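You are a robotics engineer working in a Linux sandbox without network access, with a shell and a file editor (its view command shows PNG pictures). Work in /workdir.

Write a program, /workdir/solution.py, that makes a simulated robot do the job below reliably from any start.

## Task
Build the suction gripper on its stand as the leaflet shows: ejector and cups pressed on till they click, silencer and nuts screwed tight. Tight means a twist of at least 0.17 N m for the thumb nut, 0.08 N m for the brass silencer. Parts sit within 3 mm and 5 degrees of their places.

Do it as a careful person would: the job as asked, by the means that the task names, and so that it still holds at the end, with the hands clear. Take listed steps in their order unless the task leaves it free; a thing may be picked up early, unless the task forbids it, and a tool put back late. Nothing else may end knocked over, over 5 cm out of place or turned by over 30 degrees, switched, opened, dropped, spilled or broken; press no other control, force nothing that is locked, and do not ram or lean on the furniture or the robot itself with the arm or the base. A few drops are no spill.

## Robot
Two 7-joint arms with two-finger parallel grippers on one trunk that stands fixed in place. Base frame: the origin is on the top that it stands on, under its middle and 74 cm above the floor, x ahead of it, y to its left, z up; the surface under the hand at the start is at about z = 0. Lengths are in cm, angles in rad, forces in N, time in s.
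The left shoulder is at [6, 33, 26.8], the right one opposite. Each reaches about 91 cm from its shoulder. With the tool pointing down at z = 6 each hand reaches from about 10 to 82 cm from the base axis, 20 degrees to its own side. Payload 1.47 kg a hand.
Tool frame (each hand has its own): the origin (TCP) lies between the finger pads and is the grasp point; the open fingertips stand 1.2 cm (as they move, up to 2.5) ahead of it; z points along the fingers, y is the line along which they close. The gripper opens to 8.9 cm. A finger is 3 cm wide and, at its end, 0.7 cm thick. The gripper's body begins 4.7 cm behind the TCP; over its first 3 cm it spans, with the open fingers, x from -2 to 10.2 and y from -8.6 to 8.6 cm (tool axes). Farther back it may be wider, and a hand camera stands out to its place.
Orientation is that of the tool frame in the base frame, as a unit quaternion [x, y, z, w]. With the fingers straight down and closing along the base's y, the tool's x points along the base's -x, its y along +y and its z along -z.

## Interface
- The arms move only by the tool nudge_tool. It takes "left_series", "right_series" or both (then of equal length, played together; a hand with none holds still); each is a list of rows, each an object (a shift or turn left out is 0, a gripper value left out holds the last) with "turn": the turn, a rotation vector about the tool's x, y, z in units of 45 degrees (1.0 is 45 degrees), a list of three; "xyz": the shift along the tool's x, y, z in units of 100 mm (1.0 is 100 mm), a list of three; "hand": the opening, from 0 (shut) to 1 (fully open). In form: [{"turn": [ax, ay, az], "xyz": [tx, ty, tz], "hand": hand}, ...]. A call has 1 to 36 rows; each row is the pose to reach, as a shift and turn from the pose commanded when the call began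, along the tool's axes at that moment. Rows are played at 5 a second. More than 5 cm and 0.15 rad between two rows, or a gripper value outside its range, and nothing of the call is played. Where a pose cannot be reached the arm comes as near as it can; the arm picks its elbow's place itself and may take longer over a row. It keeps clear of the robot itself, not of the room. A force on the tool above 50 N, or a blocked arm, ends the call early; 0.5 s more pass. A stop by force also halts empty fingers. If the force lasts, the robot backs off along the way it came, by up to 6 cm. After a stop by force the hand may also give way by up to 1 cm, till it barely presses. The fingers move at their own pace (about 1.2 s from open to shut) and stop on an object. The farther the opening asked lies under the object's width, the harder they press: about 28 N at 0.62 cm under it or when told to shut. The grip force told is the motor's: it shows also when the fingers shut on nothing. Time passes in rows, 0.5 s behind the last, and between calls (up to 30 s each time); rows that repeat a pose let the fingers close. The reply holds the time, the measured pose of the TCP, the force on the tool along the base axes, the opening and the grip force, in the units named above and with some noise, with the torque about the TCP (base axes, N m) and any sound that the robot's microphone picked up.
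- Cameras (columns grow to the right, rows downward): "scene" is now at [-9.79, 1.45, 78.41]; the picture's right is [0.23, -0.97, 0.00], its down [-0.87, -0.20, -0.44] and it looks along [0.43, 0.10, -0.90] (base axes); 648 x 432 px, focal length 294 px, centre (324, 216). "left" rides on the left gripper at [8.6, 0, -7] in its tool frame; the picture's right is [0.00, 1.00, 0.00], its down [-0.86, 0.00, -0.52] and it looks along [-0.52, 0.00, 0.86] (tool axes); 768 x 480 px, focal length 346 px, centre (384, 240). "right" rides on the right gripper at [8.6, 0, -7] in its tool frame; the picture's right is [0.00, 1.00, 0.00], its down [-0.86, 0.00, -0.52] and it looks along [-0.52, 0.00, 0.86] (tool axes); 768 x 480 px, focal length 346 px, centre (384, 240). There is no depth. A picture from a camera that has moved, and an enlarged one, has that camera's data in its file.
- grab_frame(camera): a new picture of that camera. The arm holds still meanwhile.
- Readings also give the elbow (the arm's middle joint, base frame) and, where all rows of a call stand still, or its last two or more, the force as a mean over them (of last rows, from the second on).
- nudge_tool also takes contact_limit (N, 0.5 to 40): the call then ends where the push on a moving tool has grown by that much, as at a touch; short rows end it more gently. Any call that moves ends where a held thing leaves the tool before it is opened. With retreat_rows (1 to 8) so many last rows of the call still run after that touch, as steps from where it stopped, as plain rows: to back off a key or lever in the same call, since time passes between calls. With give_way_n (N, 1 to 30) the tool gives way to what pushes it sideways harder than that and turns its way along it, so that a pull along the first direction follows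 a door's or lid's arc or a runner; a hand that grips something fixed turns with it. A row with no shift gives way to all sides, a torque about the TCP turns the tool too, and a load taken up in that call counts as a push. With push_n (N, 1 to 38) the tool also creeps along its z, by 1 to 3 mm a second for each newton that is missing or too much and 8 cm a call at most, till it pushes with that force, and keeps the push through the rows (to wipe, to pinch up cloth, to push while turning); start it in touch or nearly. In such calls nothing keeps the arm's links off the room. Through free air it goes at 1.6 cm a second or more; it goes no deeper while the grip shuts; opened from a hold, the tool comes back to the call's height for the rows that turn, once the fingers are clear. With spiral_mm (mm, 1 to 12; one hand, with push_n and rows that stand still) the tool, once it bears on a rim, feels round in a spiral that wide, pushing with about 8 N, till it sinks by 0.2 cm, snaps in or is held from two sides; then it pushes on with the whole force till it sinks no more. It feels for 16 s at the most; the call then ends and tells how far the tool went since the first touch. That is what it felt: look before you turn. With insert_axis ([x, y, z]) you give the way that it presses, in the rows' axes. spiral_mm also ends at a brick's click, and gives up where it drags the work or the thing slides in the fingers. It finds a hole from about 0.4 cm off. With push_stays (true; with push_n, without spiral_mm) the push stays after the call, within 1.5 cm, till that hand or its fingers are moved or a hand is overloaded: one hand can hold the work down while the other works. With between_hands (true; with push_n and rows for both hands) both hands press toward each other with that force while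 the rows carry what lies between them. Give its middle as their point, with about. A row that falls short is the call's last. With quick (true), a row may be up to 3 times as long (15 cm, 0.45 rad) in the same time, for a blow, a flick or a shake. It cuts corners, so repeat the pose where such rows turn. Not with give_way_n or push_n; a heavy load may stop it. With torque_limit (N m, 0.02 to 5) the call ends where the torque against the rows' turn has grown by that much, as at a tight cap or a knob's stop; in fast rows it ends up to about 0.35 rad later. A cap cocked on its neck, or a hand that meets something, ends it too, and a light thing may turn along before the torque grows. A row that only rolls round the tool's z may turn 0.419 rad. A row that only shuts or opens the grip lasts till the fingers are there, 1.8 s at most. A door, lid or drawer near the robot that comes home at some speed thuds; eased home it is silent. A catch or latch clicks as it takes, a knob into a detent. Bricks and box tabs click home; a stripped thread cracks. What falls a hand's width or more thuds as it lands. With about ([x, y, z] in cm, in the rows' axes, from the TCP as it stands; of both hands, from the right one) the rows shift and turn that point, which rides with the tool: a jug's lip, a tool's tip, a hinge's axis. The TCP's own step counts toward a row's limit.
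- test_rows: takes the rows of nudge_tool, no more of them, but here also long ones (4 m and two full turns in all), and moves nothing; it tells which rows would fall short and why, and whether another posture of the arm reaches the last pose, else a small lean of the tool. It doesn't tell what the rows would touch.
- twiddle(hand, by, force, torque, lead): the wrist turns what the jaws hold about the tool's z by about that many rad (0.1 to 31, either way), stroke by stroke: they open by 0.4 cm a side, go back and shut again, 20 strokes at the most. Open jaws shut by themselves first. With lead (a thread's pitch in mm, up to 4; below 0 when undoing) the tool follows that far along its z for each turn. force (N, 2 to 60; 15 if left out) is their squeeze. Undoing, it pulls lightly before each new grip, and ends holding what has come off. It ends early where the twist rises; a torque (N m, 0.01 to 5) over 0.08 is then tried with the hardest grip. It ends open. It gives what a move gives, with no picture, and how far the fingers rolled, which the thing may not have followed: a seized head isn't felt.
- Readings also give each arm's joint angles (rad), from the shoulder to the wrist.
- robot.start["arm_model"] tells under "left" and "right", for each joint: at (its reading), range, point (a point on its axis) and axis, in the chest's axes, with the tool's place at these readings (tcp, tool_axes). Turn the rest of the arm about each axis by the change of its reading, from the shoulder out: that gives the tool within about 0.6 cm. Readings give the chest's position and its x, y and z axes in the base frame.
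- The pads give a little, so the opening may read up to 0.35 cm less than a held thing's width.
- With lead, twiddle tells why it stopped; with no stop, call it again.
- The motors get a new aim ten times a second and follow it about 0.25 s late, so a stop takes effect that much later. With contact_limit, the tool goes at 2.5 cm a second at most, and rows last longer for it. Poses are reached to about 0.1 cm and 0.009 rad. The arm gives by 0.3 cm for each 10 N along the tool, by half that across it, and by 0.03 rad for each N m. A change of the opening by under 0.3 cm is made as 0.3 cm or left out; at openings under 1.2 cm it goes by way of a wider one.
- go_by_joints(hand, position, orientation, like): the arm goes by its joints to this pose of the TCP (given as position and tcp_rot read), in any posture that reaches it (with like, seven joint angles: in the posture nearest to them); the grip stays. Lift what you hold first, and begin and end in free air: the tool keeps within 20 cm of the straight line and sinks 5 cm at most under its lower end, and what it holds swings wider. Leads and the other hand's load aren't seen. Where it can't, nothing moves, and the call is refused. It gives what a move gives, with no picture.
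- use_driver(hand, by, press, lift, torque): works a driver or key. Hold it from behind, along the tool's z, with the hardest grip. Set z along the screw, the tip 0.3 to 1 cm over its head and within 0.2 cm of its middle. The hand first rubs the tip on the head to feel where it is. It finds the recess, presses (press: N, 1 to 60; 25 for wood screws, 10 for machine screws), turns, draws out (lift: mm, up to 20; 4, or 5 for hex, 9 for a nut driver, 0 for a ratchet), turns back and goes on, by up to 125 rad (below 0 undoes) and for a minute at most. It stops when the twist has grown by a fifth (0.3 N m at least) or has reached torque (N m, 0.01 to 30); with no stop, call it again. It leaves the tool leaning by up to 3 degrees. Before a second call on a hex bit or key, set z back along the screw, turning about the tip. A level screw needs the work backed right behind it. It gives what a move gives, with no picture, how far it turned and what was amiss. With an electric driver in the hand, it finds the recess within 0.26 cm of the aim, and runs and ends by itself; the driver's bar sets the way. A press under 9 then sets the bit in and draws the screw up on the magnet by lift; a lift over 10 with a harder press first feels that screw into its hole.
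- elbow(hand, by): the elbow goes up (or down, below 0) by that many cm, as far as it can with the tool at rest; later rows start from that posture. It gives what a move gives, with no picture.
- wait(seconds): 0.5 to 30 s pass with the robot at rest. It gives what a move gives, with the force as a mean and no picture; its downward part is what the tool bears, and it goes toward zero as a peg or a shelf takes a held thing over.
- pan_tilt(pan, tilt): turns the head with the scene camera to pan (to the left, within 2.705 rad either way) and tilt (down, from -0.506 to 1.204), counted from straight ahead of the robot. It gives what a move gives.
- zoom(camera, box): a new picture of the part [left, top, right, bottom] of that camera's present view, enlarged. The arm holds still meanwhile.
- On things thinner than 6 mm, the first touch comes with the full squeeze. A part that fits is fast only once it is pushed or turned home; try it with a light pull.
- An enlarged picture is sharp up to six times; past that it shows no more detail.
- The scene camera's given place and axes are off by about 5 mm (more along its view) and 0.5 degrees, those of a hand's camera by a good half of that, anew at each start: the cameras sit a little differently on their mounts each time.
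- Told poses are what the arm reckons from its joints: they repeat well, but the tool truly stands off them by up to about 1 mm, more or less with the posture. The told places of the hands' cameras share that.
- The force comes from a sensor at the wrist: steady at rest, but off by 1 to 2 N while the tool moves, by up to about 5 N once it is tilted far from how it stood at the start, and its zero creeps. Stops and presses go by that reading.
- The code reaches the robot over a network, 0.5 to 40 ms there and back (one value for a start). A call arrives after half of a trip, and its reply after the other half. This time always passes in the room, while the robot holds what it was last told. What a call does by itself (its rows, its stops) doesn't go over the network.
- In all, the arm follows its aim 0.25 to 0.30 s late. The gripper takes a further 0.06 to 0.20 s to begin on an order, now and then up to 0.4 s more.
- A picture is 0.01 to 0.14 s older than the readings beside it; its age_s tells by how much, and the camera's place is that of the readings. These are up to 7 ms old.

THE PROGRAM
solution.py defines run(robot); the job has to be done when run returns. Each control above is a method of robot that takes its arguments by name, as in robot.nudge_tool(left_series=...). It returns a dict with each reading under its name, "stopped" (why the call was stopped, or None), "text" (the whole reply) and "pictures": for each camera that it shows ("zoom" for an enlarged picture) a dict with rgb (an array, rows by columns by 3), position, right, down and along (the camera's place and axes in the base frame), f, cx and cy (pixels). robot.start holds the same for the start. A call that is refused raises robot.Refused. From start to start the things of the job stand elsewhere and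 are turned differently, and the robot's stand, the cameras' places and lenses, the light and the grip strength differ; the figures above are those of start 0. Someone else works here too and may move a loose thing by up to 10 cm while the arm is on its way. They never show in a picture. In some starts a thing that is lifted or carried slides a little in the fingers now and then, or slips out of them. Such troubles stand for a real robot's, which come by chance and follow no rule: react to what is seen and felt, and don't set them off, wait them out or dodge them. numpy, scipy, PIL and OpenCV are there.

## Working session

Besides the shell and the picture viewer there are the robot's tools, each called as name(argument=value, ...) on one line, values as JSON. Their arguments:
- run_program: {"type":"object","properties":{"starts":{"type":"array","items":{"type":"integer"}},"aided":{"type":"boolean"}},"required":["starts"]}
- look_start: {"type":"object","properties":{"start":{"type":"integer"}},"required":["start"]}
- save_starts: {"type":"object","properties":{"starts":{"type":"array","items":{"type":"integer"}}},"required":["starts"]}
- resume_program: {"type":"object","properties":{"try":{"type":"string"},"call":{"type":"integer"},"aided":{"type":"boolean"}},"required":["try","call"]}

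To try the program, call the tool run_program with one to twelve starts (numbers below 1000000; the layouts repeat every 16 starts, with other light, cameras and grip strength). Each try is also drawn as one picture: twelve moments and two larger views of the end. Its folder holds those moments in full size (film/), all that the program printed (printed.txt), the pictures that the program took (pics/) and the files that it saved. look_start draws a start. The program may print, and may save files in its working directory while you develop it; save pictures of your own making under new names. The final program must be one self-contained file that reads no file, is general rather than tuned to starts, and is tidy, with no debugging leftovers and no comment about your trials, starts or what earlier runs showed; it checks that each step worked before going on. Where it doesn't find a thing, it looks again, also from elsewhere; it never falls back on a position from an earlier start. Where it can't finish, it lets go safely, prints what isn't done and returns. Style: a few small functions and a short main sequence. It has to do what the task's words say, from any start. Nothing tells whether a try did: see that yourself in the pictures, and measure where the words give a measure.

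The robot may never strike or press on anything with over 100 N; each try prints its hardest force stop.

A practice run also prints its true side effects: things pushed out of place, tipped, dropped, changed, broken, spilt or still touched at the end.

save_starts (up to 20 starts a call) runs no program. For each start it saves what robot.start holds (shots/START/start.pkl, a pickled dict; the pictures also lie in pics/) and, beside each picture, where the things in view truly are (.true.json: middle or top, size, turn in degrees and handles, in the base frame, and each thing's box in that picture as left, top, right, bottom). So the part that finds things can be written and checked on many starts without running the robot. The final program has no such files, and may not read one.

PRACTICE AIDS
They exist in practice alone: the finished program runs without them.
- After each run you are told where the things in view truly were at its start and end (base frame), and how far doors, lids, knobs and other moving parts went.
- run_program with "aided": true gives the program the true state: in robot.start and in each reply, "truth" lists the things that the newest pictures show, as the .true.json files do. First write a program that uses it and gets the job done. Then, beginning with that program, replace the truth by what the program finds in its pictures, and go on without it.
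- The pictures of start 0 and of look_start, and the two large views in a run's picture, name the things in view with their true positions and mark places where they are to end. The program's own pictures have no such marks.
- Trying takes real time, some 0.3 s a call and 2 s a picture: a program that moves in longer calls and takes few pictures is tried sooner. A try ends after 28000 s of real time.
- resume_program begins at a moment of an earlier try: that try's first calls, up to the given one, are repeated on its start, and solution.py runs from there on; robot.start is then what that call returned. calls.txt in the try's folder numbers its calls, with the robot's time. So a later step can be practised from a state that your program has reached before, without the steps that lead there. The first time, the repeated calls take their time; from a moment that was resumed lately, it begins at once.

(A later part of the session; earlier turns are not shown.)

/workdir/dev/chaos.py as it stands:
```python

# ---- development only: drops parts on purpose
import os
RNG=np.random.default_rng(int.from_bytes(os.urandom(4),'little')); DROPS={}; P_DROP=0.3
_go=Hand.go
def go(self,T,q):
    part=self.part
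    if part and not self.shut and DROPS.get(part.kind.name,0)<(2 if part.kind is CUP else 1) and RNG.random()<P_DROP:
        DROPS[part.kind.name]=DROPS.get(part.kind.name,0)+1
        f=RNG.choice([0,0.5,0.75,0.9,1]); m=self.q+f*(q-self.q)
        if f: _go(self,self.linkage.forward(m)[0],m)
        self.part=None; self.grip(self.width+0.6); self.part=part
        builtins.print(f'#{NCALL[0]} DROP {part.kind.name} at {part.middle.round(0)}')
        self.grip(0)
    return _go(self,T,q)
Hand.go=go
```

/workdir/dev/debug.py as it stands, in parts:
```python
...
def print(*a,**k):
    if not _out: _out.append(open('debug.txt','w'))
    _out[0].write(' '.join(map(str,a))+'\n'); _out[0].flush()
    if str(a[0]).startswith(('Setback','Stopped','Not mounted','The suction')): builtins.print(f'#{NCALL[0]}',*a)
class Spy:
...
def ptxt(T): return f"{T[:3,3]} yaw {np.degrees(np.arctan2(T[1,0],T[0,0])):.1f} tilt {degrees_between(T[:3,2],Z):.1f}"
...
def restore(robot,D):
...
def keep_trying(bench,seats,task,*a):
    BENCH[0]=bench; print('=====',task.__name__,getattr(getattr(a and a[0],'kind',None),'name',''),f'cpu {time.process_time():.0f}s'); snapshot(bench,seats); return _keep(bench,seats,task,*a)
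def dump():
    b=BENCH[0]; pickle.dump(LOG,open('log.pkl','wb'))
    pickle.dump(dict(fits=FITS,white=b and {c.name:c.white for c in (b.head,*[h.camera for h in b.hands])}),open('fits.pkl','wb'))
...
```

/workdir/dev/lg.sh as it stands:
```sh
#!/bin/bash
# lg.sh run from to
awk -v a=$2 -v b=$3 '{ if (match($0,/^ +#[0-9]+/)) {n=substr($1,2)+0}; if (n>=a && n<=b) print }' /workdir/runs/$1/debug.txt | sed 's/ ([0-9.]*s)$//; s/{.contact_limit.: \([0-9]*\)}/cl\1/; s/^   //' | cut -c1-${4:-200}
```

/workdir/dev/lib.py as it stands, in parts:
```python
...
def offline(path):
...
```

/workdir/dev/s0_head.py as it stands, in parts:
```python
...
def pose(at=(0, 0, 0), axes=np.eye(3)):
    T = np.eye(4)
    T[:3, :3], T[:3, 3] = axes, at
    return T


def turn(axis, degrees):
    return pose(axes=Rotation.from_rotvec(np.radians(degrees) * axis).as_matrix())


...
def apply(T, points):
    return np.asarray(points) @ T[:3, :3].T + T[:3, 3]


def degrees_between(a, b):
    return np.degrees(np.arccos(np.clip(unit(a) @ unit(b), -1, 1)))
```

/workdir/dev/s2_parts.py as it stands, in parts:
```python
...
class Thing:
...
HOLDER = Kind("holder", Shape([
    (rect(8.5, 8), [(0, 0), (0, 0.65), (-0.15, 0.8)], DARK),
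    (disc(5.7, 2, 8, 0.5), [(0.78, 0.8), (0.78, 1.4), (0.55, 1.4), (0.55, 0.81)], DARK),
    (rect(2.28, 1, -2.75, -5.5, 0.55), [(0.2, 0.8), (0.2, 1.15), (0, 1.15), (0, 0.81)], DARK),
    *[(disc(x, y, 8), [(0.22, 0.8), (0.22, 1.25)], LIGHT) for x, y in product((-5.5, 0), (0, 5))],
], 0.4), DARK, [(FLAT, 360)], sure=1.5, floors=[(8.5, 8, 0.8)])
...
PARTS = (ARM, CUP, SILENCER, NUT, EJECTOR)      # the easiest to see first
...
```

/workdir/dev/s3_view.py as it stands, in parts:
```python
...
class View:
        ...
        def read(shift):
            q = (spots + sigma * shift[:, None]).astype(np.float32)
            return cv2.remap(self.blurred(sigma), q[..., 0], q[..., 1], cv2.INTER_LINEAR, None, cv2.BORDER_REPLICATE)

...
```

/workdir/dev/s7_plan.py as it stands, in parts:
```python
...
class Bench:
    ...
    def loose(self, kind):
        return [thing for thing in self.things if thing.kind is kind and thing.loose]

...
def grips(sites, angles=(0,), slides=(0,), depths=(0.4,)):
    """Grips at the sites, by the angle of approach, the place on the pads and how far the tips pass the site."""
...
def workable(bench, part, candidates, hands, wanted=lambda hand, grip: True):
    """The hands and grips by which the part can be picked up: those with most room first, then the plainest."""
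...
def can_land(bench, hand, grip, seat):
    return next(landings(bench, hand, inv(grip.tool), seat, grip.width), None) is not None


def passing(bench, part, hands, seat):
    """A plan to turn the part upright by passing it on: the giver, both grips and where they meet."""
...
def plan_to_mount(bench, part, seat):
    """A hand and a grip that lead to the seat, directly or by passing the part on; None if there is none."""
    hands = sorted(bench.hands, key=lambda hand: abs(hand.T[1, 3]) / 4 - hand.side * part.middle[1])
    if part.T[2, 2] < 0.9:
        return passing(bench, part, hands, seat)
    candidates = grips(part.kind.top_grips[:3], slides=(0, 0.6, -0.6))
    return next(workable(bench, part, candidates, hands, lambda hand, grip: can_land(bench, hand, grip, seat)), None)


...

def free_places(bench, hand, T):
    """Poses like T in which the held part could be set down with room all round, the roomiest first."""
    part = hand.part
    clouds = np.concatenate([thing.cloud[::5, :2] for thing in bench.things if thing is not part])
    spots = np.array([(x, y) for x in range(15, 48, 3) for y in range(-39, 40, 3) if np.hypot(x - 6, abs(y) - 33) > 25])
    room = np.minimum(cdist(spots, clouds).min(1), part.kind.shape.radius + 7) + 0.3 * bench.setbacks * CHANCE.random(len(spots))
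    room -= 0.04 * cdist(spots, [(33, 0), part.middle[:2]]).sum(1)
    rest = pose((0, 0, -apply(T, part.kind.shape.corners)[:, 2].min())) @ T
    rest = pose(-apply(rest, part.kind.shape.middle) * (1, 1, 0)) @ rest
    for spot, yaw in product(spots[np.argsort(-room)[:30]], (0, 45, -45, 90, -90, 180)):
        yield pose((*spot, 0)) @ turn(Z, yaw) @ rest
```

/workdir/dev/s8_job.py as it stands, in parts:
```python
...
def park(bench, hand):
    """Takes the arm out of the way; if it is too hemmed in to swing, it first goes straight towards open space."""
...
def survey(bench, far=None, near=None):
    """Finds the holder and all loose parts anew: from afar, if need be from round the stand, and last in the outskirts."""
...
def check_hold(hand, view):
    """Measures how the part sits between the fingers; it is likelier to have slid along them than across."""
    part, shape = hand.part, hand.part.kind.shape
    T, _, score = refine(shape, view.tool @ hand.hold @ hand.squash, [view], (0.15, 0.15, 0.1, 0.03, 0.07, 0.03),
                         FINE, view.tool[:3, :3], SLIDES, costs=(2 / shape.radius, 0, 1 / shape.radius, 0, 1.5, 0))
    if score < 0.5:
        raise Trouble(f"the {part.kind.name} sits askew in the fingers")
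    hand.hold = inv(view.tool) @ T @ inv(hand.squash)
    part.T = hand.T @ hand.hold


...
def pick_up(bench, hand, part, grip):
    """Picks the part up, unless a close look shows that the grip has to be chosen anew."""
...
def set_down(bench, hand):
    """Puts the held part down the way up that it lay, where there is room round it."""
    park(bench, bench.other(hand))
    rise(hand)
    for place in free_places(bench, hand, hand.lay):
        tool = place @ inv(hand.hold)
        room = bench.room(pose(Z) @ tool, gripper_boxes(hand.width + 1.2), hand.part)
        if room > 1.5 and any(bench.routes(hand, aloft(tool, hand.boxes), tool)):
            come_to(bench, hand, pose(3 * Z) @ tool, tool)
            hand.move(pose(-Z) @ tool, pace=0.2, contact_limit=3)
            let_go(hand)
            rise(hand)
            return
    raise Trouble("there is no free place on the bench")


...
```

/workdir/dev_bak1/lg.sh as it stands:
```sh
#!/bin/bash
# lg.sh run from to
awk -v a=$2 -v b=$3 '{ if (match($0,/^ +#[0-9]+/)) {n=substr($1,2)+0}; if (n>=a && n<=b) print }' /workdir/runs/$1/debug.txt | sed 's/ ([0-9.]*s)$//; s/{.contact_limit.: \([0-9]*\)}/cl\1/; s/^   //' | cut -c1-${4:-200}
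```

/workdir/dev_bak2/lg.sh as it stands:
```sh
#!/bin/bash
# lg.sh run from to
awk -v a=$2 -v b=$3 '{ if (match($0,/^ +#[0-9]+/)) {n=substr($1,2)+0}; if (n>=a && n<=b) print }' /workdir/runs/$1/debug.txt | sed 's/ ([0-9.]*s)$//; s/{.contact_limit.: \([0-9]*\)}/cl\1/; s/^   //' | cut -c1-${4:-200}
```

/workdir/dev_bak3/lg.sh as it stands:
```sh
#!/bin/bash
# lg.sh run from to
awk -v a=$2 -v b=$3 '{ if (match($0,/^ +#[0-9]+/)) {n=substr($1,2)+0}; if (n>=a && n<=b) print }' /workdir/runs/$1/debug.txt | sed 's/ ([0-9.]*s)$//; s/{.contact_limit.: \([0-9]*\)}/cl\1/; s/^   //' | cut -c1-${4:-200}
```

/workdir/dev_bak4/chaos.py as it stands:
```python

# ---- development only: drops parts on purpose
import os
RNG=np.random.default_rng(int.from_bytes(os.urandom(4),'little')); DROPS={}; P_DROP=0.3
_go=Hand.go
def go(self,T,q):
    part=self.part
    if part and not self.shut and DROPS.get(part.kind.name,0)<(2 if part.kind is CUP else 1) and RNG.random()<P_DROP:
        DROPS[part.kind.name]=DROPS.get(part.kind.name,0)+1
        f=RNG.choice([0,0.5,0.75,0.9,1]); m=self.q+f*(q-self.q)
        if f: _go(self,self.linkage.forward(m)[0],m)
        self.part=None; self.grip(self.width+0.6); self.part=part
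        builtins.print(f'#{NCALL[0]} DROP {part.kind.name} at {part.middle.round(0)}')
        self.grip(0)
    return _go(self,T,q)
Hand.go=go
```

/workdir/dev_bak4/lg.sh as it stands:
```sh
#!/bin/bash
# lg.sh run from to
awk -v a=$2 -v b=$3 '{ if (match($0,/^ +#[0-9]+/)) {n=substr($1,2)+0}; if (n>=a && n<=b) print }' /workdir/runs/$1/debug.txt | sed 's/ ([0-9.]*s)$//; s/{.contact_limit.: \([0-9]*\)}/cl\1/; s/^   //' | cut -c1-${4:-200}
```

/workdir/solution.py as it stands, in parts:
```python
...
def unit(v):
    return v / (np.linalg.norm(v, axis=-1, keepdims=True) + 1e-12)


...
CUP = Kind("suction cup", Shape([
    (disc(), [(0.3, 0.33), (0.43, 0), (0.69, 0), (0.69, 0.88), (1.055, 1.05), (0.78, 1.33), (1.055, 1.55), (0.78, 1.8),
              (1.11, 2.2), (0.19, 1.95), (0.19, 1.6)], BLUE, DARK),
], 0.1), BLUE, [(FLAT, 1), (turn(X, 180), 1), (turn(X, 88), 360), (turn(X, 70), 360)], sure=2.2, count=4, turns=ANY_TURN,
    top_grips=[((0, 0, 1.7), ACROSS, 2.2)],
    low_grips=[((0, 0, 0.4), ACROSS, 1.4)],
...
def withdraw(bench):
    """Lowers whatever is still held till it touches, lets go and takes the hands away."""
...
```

```bash
cd /workdir/dev; ./lg.sh 032_start82 202 275 200 | cut -c1-210 | grep -v "^find: \(holder\|suction\)"
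```

```text
#203 740s go_by l  p[36.02, 46.0, 60.03] F[0.1, 0.6, 0.6] gap 5.39/0.1  
find: thumb nut 9.3 [12.4 11.7  0.7] t0; 7.4 [14.9 36.8  1. ] t45; 3.7 [29.3 17.4  1. ] t0
===== mount thumb nut cpu 25s
#210 773s go_by r  p[12.31, 11.7, 17.9] F[0.0, 0.2, -0.1] gap 0.0/22.6  
#211 777s nudge r cl8 p[12.52, 11.75, 10.28] F[-0.3, 0.4, -0.3] gap 5.42/0.0  
find: thumb nut 9.5 [12.4 11.8  0.8] t0
look_at: True [12.45 11.8   0.  ] yaw 0.6 tilt 0.2 pic 6
#213 780s nudge r  p[12.44, 11.83, 8.24] F[-0.2, 0.2, -0.4] gap 4.03/0.1  
#214 783s nudge r cl5 p[12.46, 11.83, 3.22] F[-0.1, 0.4, 0.0] gap 4.03/0.1  
#215 785s nudge r  p[12.46, 11.83, 3.22] F[-0.1, 0.6, -0.2] gap 2.42/27.5  
#216 788s nudge r  p[12.41, 11.81, 18.76] F[-0.1, 0.4, -0.5] gap 2.42/28.0  
#217 795s go_by r  p[29.96, 16.34, 18.76] F[-0.1, 0.3, -0.4] gap 2.42/27.9  
#218 798s nudge r cl8 p[30.01, 16.31, 13.37] F[-0.4, 0.2, 0.0] gap 2.42/28.2  
check_hold: thumb nut [-0.01 -0.07  0.06] [ 0.1 -0.  -0.1] share 0.66 score 7.7 pic 7
seat_as_seen: [ 0.03 -0.02  0.  ] [ 0. -0.  0.] share 0.39 score 0.4 pic 7
#220 804s nudge r  p[29.92, 16.32, 12.14] F[-0.1, 0.5, 0.0] gap 2.42/27.6  
#221 805s nudge r  p[29.91, 16.37, 12.2] F[-0.2, 0.4, -0.2] gap 2.42/27.7  
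#222 806s nudge r  p[30.03, 16.27, 12.2] F[0.0, 0.6, -0.1] gap 2.42/27.9  
#223 807s nudge r  p[29.94, 16.38, 12.16] F[-0.1, 0.7, 0.0] gap 2.42/28.4  
#224 809s nudge r cl4 p[29.99, 16.34, 11.47] F[0.0, 0.7, 0.2] gap 2.42/28.1 stopped in row 7 (right hand): TOUCH 
lower: True off [ 0.04 -0.    0.6 ]
#225 876s twidd r {'by': 31, 'torque': 0.25, 'lead': 1.0} p[29.98, 16.32, 11.33] F[-0.3, 0.4, 0.0] gap 3.67/0.0  fingers rolled: 21.118 | strokes: 7
#226 939s twidd r {'by': 31, 'torque': 0.25, 'lead': 1.0} p[30.01, 16.43, 11.37] F[0.1, 0.5, -0.4] gap 3.57/0.0  fingers rolled: 15.882 | strokes: 6
#227 965s twidd r {'by': 31, 'torque': 0.25, 'lead': 1.0} p[30.05, 16.3, 11.57] F[-0.3, 0.5, 0.3] gap 0.0/22.8 the grip shut on nothing fingers rolled: 0.698 | strokes: 1
Setback: the thumb nut did not get tight.
#228 967s nudge r  p[30.02, 16.28, 17.92] F[-0.1, 0.7, 0.0] gap 0.0/22.5  
#229 968s go_by r  p[30.04, 16.32, 27.93] F[-0.1, 0.4, 0.1] gap 0.0/22.7  
#230 972s go_by r  p[36.02, -46.01, 60.03] F[0.0, 0.3, -0.2] gap 0.0/22.2  
#231 974s go_by l  p[29.95, 16.32, 17.85] F[-0.3, 0.5, 1.3] gap 5.39/0.0  
#232 976s nudge l cl8 p[29.95, 16.33, 17.83] F[-0.2, 0.6, 1.2] gap 5.39/0.0  
look_on_seat: [ 0.08  0.13 -0.01] [-0.1  0.1  0.1] share 0.70 score 8.5 pic 8
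#234 977s nudge l  p[30.02, 16.5, 15.81] F[0.0, 0.7, 1.3] gap 3.99/0.1  
#235 980s nudge l cl5 p[30.03, 16.47, 10.8] F[0.0, 0.6, 1.4] gap 3.99/0.0  
#236 982s nudge l  p[30.0, 16.43, 10.81] F[-1.4, -1.4, 1.1] gap 2.34/28.0  
#237 994s twidd l {'by': 31, 'torque': 0.25, 'lead': 1.0} p[30.01, 16.41, 10.78] F[0.0, 0.4, 1.1] gap 3.57/0.1 the twist at the wrist rose to the torque asked for fingers rolled: 0.017 | strokes: 2
#238 996s nudge l  p[29.99, 16.42, 15.79] F[-0.5, 0.1, 0.9] gap 3.57/0.1  
look_on_seat: [ 0.07  0.12 -0.05] [-0.2  0.1  0.1] share 0.74 score 8.4 pic 9
===== mount thumb nut cpu 38s
#240 1027s nudge l  p[29.98, 16.41, 17.97] F[0.3, 0.3, 1.1] gap 3.57/0.1  
#241 1031s go_by l  p[20.14, 39.02, 18.59] F[-0.4, 0.2, 1.0] gap 3.57/0.0  
#242 1036s nudge l cl8 p[20.07, 38.89, 8.23] F[-0.5, -0.3, 1.4] gap 5.35/0.0  
find: thumb nut 8.0 [15. 37.  1.] t46
look_at: True [15.58 37.17  0.52] yaw -69.9 tilt 46.1 pic 10
#244 1038s nudge l  p[18.93, 38.36, 6.89] F[0.1, -0.1, 1.3] gap 3.15/0.1  
#245 1042s nudge l cl5 p[15.68, 37.22, 3.31] F[-0.1, 0.2, 1.7] gap 3.15/0.1  
#246 1043s nudge l  p[15.68, 37.23, 3.31] F[0.0, 0.1, 1.7] gap 2.2/27.8  
#247 1045s nudge l  p[20.33, 38.92, 8.38] F[-0.3, -0.1, 1.1] gap 2.2/27.9  
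#248 1048s nudge l  p[20.24, 38.96, 19.18] F[-0.6, 0.0, 1.1] gap 2.2/28.0  
#249 1050s go_by l  p[33.52, 27.32, 19.17] F[-0.6, -0.2, 1.1] gap 2.2/27.3  
#250 1057s nudge l cl8 p[33.73, 27.23, 6.32] F[-0.6, 0.3, 1.5] gap 2.2/28.2  
#251 1061s nudge l cl3 p[33.62, 27.21, 3.35] F[-0.4, 0.0, 2.1] gap 2.2/27.9 stopped in row 18 (left hand): TOUCH 
#252 1063s nudge l  p[33.62, 27.2, 3.34] F[-0.1, -0.3, 1.2] gap 3.64/0.1  
#253 1065s nudge l  p[38.13, 28.89, 8.38] F[-0.3, 0.1, 0.8] gap 3.64/0.0  
#254 1067s nudge l  p[38.12, 28.87, 18.42] F[-0.3, -0.2, 1.2] gap 3.64/0.0  
#255 1086s go_by l  p[32.6, 26.81, 17.96] F[-0.3, 0.3, 1.2] gap 3.64/0.1  
#256 1090s nudge l cl8 p[32.54, 26.83, 10.28] F[-0.5, 0.0, 1.1] gap 5.42/0.1  
find: thumb nut 8.1 [32.8 26.9  1. ] t45
look_at: True [33.25 27.11  0.53] yaw -68.9 tilt 46.3 pic 11
#258 1093s nudge l  p[32.32, 26.68, 8.25] F[-0.1, 0.0, 1.4] gap 4.03/0.0  
#259 1096s nudge l cl5 p[32.44, 26.9, 3.28] F[-0.2, 0.1, 1.3] gap 4.03/0.2  
#260 1098s nudge l  p[32.44, 26.89, 3.28] F[-0.1, 0.2, 1.4] gap 2.2/27.6  
#261 1101s nudge l  p[32.51, 26.86, 18.84] F[-0.1, 0.0, 1.2] gap 2.2/27.4  
#262 1102s go_by l  p[32.72, 26.97, 18.79] F[-0.3, -0.2, 1.0] gap 2.2/28.0  
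#263 1108s nudge l cl8 p[32.64, 26.97, 6.27] F[-0.5, -0.1, 0.7] gap 2.2/27.7  
#264 1112s nudge l cl3 p[32.78, 26.93, 3.25] F[-0.5, 0.1, 1.3] gap 2.2/28.2 stopped in row 17 (left hand): TOUCH 
#265 1114s nudge l  p[32.78, 26.93, 3.25] F[-0.5, 0.1, 0.9] gap 3.64/0.0  
#266 1117s nudge l  p[32.69, 26.99, 18.02] F[0.1, -0.2, 1.3] gap 3.64/0.0  
#267 1133s go_by l  p[32.61, 26.79, 17.98] F[-0.2, 0.0, 1.1] gap 3.64/0.1  
#268 1137s nudge l cl8 p[32.65, 26.72, 10.24] F[-0.2, -0.4, 1.0] gap 5.42/0.1  
find: thumb nut 7.9 [33.  27.1  1. ] t45
look_at: True [33.47 27.29  0.53] yaw -68.2 tilt 46.5 pic 12
#270 1140s nudge l  p[32.45, 26.92, 8.19] F[-0.6, -0.4, 1.4] gap 4.03/0.1  
#271 1143s nudge l cl5 p[32.67, 26.95, 3.33] F[-0.5, -0.6, 1.1] gap 4.03/0.0  
#272 1145s nudge l  p[32.67, 26.95, 3.34] F[-0.5, -0.5, 1.0] gap 2.24/27.8  
#273 1148s nudge l  p[32.74, 26.99, 18.83] F[-0.2, -0.2, 0.7] gap 2.24/28.1  
#274 1149s go_by l  p[32.72, 26.87, 18.88] F[0.1, 0.1, 1.1] gap 2.24/27.6  
#275 1155s nudge l cl8 p[32.69, 26.86, 6.31] F[-0.5, -0.1, 1.0] gap 2.24/27.8  
```

```bash
cd /workdir/dev; python3 - <<'E'
def rep(f,old,new):
    s=open(f).read(); assert s.count(old)==1,(f,old,s.count(old)); open(f,'w').write(s.replace(old,new))
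rep('s7_plan.py','''    if part.T[2, 2] < 0.9:
        return passing(bench, part, hands, seat)
    candidates = grips(part.kind.top_grips[:3], slides=(0, 0.6, -0.6))
    return next(workable(bench, part, candidates, hands, lambda hand, grip: can_land(bench, hand, grip, seat)), None)
''','''    candidates = grips(part.kind.top_grips[:3], slides=(0, 0.6, -0.6)) if part.T[2, 2] > 0.6 else []
    plan = next(workable(bench, part, candidates, hands, lambda hand, grip: can_land(bench, hand, grip, seat)), None)
    return plan or (passing(bench, part, hands, seat) if part.T[2, 2] < 0.9 else None)
''')
E
cat > r1.py <<'E'
from lib import *
b,seats=offline('/workdir/runs/031_start82/state_36.pkl')
base=[t for t in b.things if t.kind not in PARTS and t.kind is not HOLDER]
for kind in PARTS:
    k,seat=next((k,s) for k,s in enumerate(seats) if s.kind is kind)
    for i,(rest,per) in enumerate(kind.rests):
        out=''; t=time.time()
        for at,yaw in product([(33,-12),(30,30)],(0,70,160,250)):
            T=turn(Z,yaw)@rest; T=pose((*at,-apply(T,kind.shape.corners)[:,2].min()))@T; part=Thing(kind,T)
            b.things=base+[Thing(s.kind,b.stand.T@s.T,False) for s in seats[:k]]+[part]
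            p=plan_to_mount(b,part,seat); out+=' -' if not p else ' D' if len(p)==2 else ' P'
        print(kind.name,i,'tilt %.0f'%degrees_between(rest[:3,2],Z),out,'%.0fs'%(time.time()-t),flush=True)
E
OMP_NUM_THREADS=1 timeout 560 python3 r1.py
```

```text
cup arm 0 tilt 0  D D D D D D D D 4s
cup arm 1 tilt 92  P P P P P P P P 5s
cup arm 2 tilt 35  - - - - - - - - 3s
suction cup 0 tilt 0  D D D D D D D D 11s
suction cup 1 tilt 180  P P P P P P P P 29s
suction cup 2 tilt 88  P P P P P P P P 20s
suction cup 3 tilt 70  - - - - - - - - 100s
silencer 0 tilt 90  P P P P P P P P 39s
silencer 1 tilt 180  P P P P P P P P 28s
silencer 2 tilt 0  D D D D D D D D 7s
thumb nut 0 tilt 0  D D D D D D D D 21s
thumb nut 1 tilt 180  P P P P P P P P 51s
thumb nut 2 tilt 90  P P P P P P P P 22s
thumb nut 3 tilt 44  D D D D - D D - 25s
ejector 0 tilt 90  P P P P P P P P 13s
ejector 1 tilt 90  P P P P P P P P 12s
ejector 2 tilt 0  D D D D D D D D 4s
ejector 3 tilt 90  P P P P P P P P 7s
ejector 4 tilt 90  P P P P P P P P 4s
ejector 5 tilt 168  P P P P P P P P 13s
```

```bash
cd /workdir/dev; python3 - <<'E'
def rep(f,old,new):
    s=open(f).read(); assert s.count(old)==1,(f,old,s.count(old)); open(f,'w').write(s.replace(old,new))
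rep('s7_plan.py','''def free_places(bench, hand, T):
    """Poses like T in which the held part could be set down with room all round, the roomiest first."""
    part = hand.part
''','''def squared(T):
    """The pose, tipped as little as it takes for its z to be plumb or level."""
    z = T[:3, 2]
    nearest = z * ((0, 0, 1) if abs(z[2]) > 0.65 else (1, 1, 0))
    return turn(unit(np.cross(z, nearest)), degrees_between(z, nearest)) @ T


def free_places(bench, hand):
    """Poses in which the held part could be set down, the roomiest first: squarely or else the way that it lay."""
    part = hand.part
''')
rep('s7_plan.py','''    rest = pose((0, 0, -apply(T, part.kind.shape.corners)[:, 2].min())) @ T
    rest = pose(-apply(rest, part.kind.shape.middle) * (1, 1, 0)) @ rest
    for spot, yaw in product(spots[np.argsort(-room)[:30]], (0, 45, -45, 90, -90, 180)):
        yield pose((*spot, 0)) @ turn(Z, yaw) @ rest
''','''    for T in (squared(hand.lay), hand.lay):
        foot = np.r_[apply(T, shape.middle)[:2], apply(T, shape.corners)[:, 2].min()]
        for spot, yaw in product(spots[np.argsort(-room)[:30]], (0, 45, -45, 90, -90, 180)):
            yield pose((*spot, 0)) @ turn(Z, yaw) @ pose(-foot) @ T
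''')
rep('s7_plan.py','''    part = hand.part
    clouds =''','''    part, shape = hand.part, hand.part.kind.shape
    clouds =''')
rep('s7_plan.py',"np.minimum(cdist(spots, clouds).min(1), part.kind.shape.radius + 7)","np.minimum(cdist(spots, clouds).min(1), shape.radius + 7)")
rep('s8_job.py','free_places(bench, hand, hand.lay)','free_places(bench, hand)')
rep('s8_job.py','"""Puts the held part down the way up that it lay, where there is room round it."""','"""Puts the held part down where there is room round it."""')
E
cat > xb.py <<'E'

def run(robot):
    global squared
    robot=Spy(robot)
    try:
        bench,seats=restore(robot,pickle.load(open('/workdir/runs/031_start82/state_135.pkl','rb'))); BENCH[0]=bench; NCALL[0]=202
        h=bench.hands[0]; seats[4].part=None
        park(bench,h); survey(bench)
        for s in seats[4:6]: keep_trying(bench,seats,mount,s)
        for k in (6,7):
            part=min(bench.loose(CUP),key=lambda p:np.linalg.norm(p.middle-bench.stand.middle))
            for _ in range(3):
                plan=next(workable(bench,part,grips(CUP.top_grips,angles=(35,-35),depths=(0.5,)),bench.hands))
                if pick_up(bench,plan[0],part,plan[1]): break
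            h=plan[0]; ax=h.T[:3,1]
            h.lay=max((turn(ax,a)@h.lay for a in (69,-69)),key=lambda L:-(L@inv(h.hold))[2,2])
            good=squared; squared=lambda T:T; set_down(bench,h); squared=good
            print('Setback? laid',ptxt(part.T))
            keep=[p for p in bench.loose(CUP) if p is not part]
            for p in keep: p.loose=False
            keep_trying(bench,seats,mount,seats[k])
            for p in keep: p.loose=True
        withdraw(bench)
    finally: dump()
E
cat s[0-9]_*.py debug.py xb.py > ../solution.py
```

```text
(no output)
```

resume_program(try="031_start82", call=202)

```text
start 82: the program ran to its end; ended at 1579 s after 176 calls; force stops 0; side effects: none; picture: runs/033_start82/film.png
truly, at the start (base frame, cm): cup arm middle [30.7, 26.0, 2.6], turned 70.0 degrees; cup arm middle [31.0, 41.1, 2.6], turned -11.0 degrees; thumb nut middle [12.4, 11.9, 0.8], turned -72.0 degrees; suction cup middle [18.2, 9.3, 1.1], turned -89.0 degrees; suction cup middle [43.9, 15.7, 1.1], turned 29.0 degrees; thumb nut middle [17.4, 22.2, 0.8], turned 91.0 degrees; suction cup middle [11.9, -16.3, 1.9], turned 85.0 degrees; suction cup middle [38.1, 0.6, 1.1], turned -45.0 degrees; vacuum ejector middle [31.2, -29.8, 1.1], turned -80.0 degrees; brass silencer middle [24.7, 12.4, 1.8], turned 41.0 degrees; leaflet middle [61.2, 9.1, 13.3], turned -99.0 degrees; cup holder middle [20.9, -12.7, 0.7], turned -100.0 degrees
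truly, at the end (base frame, cm): cup arm middle [30.1, 16.4, 8.7], turned -90.0 degrees; cup arm middle [30.0, 3.6, 8.7], turned -90.0 degrees; thumb nut middle [30.0, 16.4, 8.3], turned -161.0 degrees; suction cup middle [35.1, 16.4, 11.7], turned -35.0 degrees; suction cup middle [43.9, 15.7, 1.1], turned 29.0 degrees; thumb nut middle [30.0, 3.6, 8.3], turned 72.0 degrees; suction cup middle [11.9, -16.3, 1.9], turned 85.0 degrees; suction cup middle [25.1, 16.4, 11.7], turned -76.0 degrees; vacuum ejector middle [30.0, 10.0, 7.6], turned -90.0 degrees; brass silencer middle [31.3, 10.0, 9.7], turned 51.0 degrees
#283 Setback? laid [15.89  8.41  0.78] yaw -151.2 tilt 69.2
#335 Setback? laid [39.88 -9.5   0.65] yaw 55.1 tilt 68.6
```

```bash
cd /workdir/dev; ./lg.sh 033_start82 222 380 200 | grep -v "^find: \(holder\)" | grep -v "^#.* \(nudge\|go_by\)" | cut -c1-170
```

```text
#222 866s twidd r {'by': 31, 'torque': 0.25, 'lead': 1.0} p[29.97, 16.37, 11.24] F[-0.1, 0.3, 0.0] gap 3.6/0.1  fingers rolled: 21.118 | strokes: 7
#223 929s twidd r {'by': 31, 'torque': 0.25, 'lead': 1.0} p[30.02, 16.37, 11.15] F[-0.1, 0.3, 0.2] gap 3.67/0.0  fingers rolled: 15.882 | strokes: 6
#224 951s twidd r {'by': 31, 'torque': 0.25, 'lead': 1.0} p[29.99, 16.28, 11.14] F[-0.3, 0.6, -0.2] gap 3.64/0.0 the twist at the wrist rose to the torque asked for finge
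look_on_seat: [-0.01  0.01 -0.01] [0.1 0.1 0.2] share 0.70 score 9.4 pic 8
===== mount thumb nut cpu 31s
find: thumb nut 8.4 [15. 37.  1.] t46
look_at: True [15.55 37.16  0.52] yaw -70.0 tilt 46.2 pic 9
find: thumb nut 8.8 [33.  26.9  1. ] t45
look_at: True [33.5  27.11  0.53] yaw -70.7 tilt 46.8 pic 10
check_hold: thumb nut [-0.01 -0.06 -0.04] [-0.3  0.3  0. ] share 0.67 score 6.8 pic 11
seat_as_seen: [-0.05 -0.02 -0.  ] [-0.  0. -0.] share 0.52 score 2.3 pic 11
lower: True off [0.04 0.04 0.56]
#263 1135s twidd r {'by': 31, 'torque': 0.25, 'lead': 1.0} p[30.01, 3.53, 11.05] F[-0.3, 0.3, 0.0] gap 3.43/0.1  fingers rolled: 15.533 | strokes: 6
#264 1196s twidd r {'by': 31, 'torque': 0.25, 'lead': 1.0} p[30.02, 3.64, 10.78] F[-0.1, 0.3, 0.4] gap 3.43/0.1  fingers rolled: 15.708 | strokes: 6
#265 1240s twidd r {'by': 31, 'torque': 0.25, 'lead': 1.0} p[30.05, 3.6, 10.59] F[-0.3, 0.2, 0.3] gap 3.43/0.1 the twist at the wrist rose to the torque asked for fingers
look_on_seat: [-0.03  0.05 -0.01] [-0.  -0.1 -0.2] share 0.70 score 9.4 pic 12
find: suction cup 6.6 [18.4  9.2  1.1] t0
look_at: True [18.38  9.22 -0.  ] yaw 0.1 tilt 0.1 pic 13
REFUSED go_by_joints right [13.47  9.81 19.29] [ 1.66  0.16 -0.02  1.98 -0.49  1.38 -0.79] it found no way there; nothing moved
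REFUSED go_by_joints right [13.47  9.81 19.29] [ 1.82  0.17 -0.18  1.98 -0.46  1.37 -0.8 ] it found no way there; nothing moved
REFUSED go_by_joints right [13.47  9.81 19.29] [ 1.43  0.17  0.24  1.98 -0.52  1.4  -0.76] it found no way there; nothing moved
Setback? laid [15.89  8.41  0.78] yaw -151.2 tilt 69.2
===== mount suction cup cpu 74s
find: suction cup 8.7 [14.6  9.1  1.1] t88
look_at: False [15.53  8.57  1.02] yaw -124.4 tilt 87.6 pic 14
find: suction cup 8.8 [14.5  9.1  1.1] t88
look_at: True [15.49  8.56  1.02] yaw -124.3 tilt 87.6 pic 15
check_hold: suction cup [-0.17  0.05  0.04] [-0.2 -0.1 -0.3] share 0.69 score 6.7 pic 16
check_hold: suction cup [ 0.   -0.01 -0.  ] [-0.2 -0.1  0.2] share 0.59 score 2.3 pic 18
seat_as_seen: [ 0.1  -0.01  0.  ] [ 0.  0. -0.] share 0.47 score 1.1 pic 18
lower: True off [0.03 0.04 0.04]
press: True
look_on_seat: [ 0.02  0.03 -0.01] [-0.  -0.2  0. ] share 0.64 score 8.1 pic 19
find: suction cup 7.0 [38.2  0.6  1.1] t0
look_at: True [38.15  0.65 -0.  ] yaw 0.3 tilt 0.3 pic 20
REFUSED go_by_joints left [37.53 -8.16 19.34] [ 0.98  0.27  0.19  1.88  2.44 -0.62  1.15] it found no way there; nothing moved
Setback? laid [39.88 -9.5   0.65] yaw 55.1 tilt 68.6
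===== mount suction cup cpu 119s
find: suction cup 8.8 [38.6 -8.8  1.1] t87
look_at: False [39.58 -9.33  1.02] yaw 60.6 tilt 87.5 pic 21
find: suction cup 8.6 [38.6 -8.8  1.1] t88
look_at: True [39.58 -9.35  1.02] yaw 60.5 tilt 87.5 pic 22
check_hold: suction cup [-0.08 -0.04  0.03] [ 0.   1.9 -0.4] share 0.66 score 6.3 pic 23
check_hold: suction cup [-0.12  0.04  0.31] [-0.2 -0.5 -0.2] share 0.53 score 1.6 pic 25
seat_as_seen: [0.14 0.18 0.  ] [-0.   0.  -0.1] share 0.52 score 2.5 pic 25
lower: True off [ 0.08 -0.12  0.07]
press: True
look_on_seat: [ 0.03 -0.02 -0.03] [-0.2  0.1 -0. ] share 0.65 score 4.3 pic 26
```

```bash
cd /workdir/dev; cat > tw.py <<'E'
import re,glob,sys
rows=[]
for f in sorted(glob.glob('/workdir/runs/0[23]*/debug.txt')):
    z=None; seq=[]
    for l in open(f):
        m=re.search(r'#(\d+) .* p\[([-\d.]+), ([-\d.]+), ([-\d.]+)\]',l)
        if not m: continue
        if 'twidd' in l:
            r=re.search(r'rolled: ([\d.]+)',l); t=re.search(r"'torque': ([\d.]+)",l).group(1)
            seq.append((float(m.group(4)),float(r.group(1)) if r else 0,'asked' in l,t))
        else:
            if seq: rows.append((f.split('/')[3],seq[0][3],z-seq[-1][0],sum(s[1] for s in seq),seq[-1][2],len(seq))); seq=[]
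            z=float(m.group(4))
import numpy as np
for t in sorted({r[1] for r in rows}):
    R=[r for r in rows if r[1]==t and r[3]>5]
    lag=np.array([r[3]*0.1/6.283-r[2] for r in R]); roll=np.array([r[3] for r in R])
    print(t,len(R),'lag pct',np.percentile(lag,[0,10,50,90,97,100]).round(2),'rolled',np.percentile(roll,[0,10,50,90,100]).round(0),'not tight',[(r[0],round(r[2],2),round(r[3])) for r in R if not r[4]])
E
python3 tw.py; grep -h -m1 -A12 "twiddle" /workdir/runs/033_start82/printed.txt | head; python3 - <<'E'
import re
print([l for l in open('/workdir/runs/033_start82/debug.txt') if 'twidd' in l][0])
E
```

```text
0.12 37 lag pct [-0.16 -0.1  -0.04  0.03  0.09  0.1 ] rolled [18. 18. 19. 19. 19.] not tight []
0.25 68 lag pct [-0.46 -0.21 -0.04  0.15  0.28  0.7 ] rolled [37. 38. 38. 38. 39.] not tight [('032_start82', -0.1, 38)]
   #222 866s twidd r {'by': 31, 'torque': 0.25, 'lead': 1.0} p[29.97, 16.37, 11.24] F[-0.1, 0.3, 0.0] gap 3.6/0.1  fingers rolled: 21.118 | strokes: 7
```

```bash
cd /workdir/dev; ls /workdir/runs/031_start84/state*; cat > xb.py <<'E'

def run(robot):
    robot=Spy(robot)
    try:
        bench,seats=restore(robot,pickle.load(open('/workdir/runs/031_start84/state_225.pkl','rb'))); BENCH[0]=bench
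        keep_trying(bench,seats,mount,seats[5])
        withdraw(bench)
    finally: dump()
E
cat s[0-9]_*.py debug.py xb.py > ../solution.py
```

```text
/workdir/runs/031_start84/state_0.pkl
/workdir/runs/031_start84/state_100.pkl
/workdir/runs/031_start84/state_130.pkl
/workdir/runs/031_start84/state_149.pkl
/workdir/runs/031_start84/state_165.pkl
/workdir/runs/031_start84/state_225.pkl
/workdir/runs/031_start84/state_36.pkl
```

resume_program(try="031_start84", call=225)

```text
start 84: the program ran to its end; ended at 1137 s after 40 calls; force stops 0; side effects: none; picture: runs/034_start84/film.png
truly, at the start (base frame, cm): cup arm middle [47.5, 13.7, 2.6], turned -111.0 degrees; cup arm middle [37.2, 43.1, 2.6], turned 87.0 degrees; thumb nut middle [51.4, 25.2, 0.8], turned 67.0 degrees; suction cup middle [51.1, 5.1, 1.1], turned -162.0 degrees; suction cup middle [44.3, 3.6, 1.1], turned 7.0 degrees; thumb nut middle [34.5, 26.3, 0.8], turned 20.0 degrees; suction cup middle [20.8, 16.1, 1.1], turned -21.0 degrees; suction cup middle [20.2, 4.0, 1.1], turned -35.0 degrees; vacuum ejector middle [29.1, -19.3, 1.6], turned -166.0 degrees; brass silencer middle [41.1, -2.9, 1.6], turned 113.0 degrees; cup holder middle [36.9, -10.1, 0.7], turned -76.0 degrees; leaflet middle [66.0, 6.5, 13.3], turned -93.0 degrees
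truly, at the end (base frame, cm): cup arm middle [35.0, 21.4, 8.7], turned 90.0 degrees; cup arm middle [35.0, 8.6, 8.7], turned 90.0 degrees; thumb nut middle [35.0, 21.4, 8.3], turned -99.0 degrees; suction cup middle [51.1, 5.1, 1.1], turned -162.0 degrees; suction cup middle [44.3, 3.6, 1.1], turned 7.0 degrees; thumb nut middle [35.0, 8.6, 8.3], turned -135.0 degrees; suction cup middle [20.8, 16.1, 1.1], turned -21.0 degrees; suction cup middle [20.2, 4.0, 1.1], turned -35.0 degrees; vacuum ejector middle [35.0, 15.0, 7.6], turned -91.0 degrees; brass silencer middle [36.3, 15.0, 9.7], turned 79.0 degrees
#225 Setback: no thumb nut is to be seen.
```

```bash
cd /workdir/dev; cat s[0-9]_*.py debug.py chaos.py > ../solution.py
```

```text
(no output)
```

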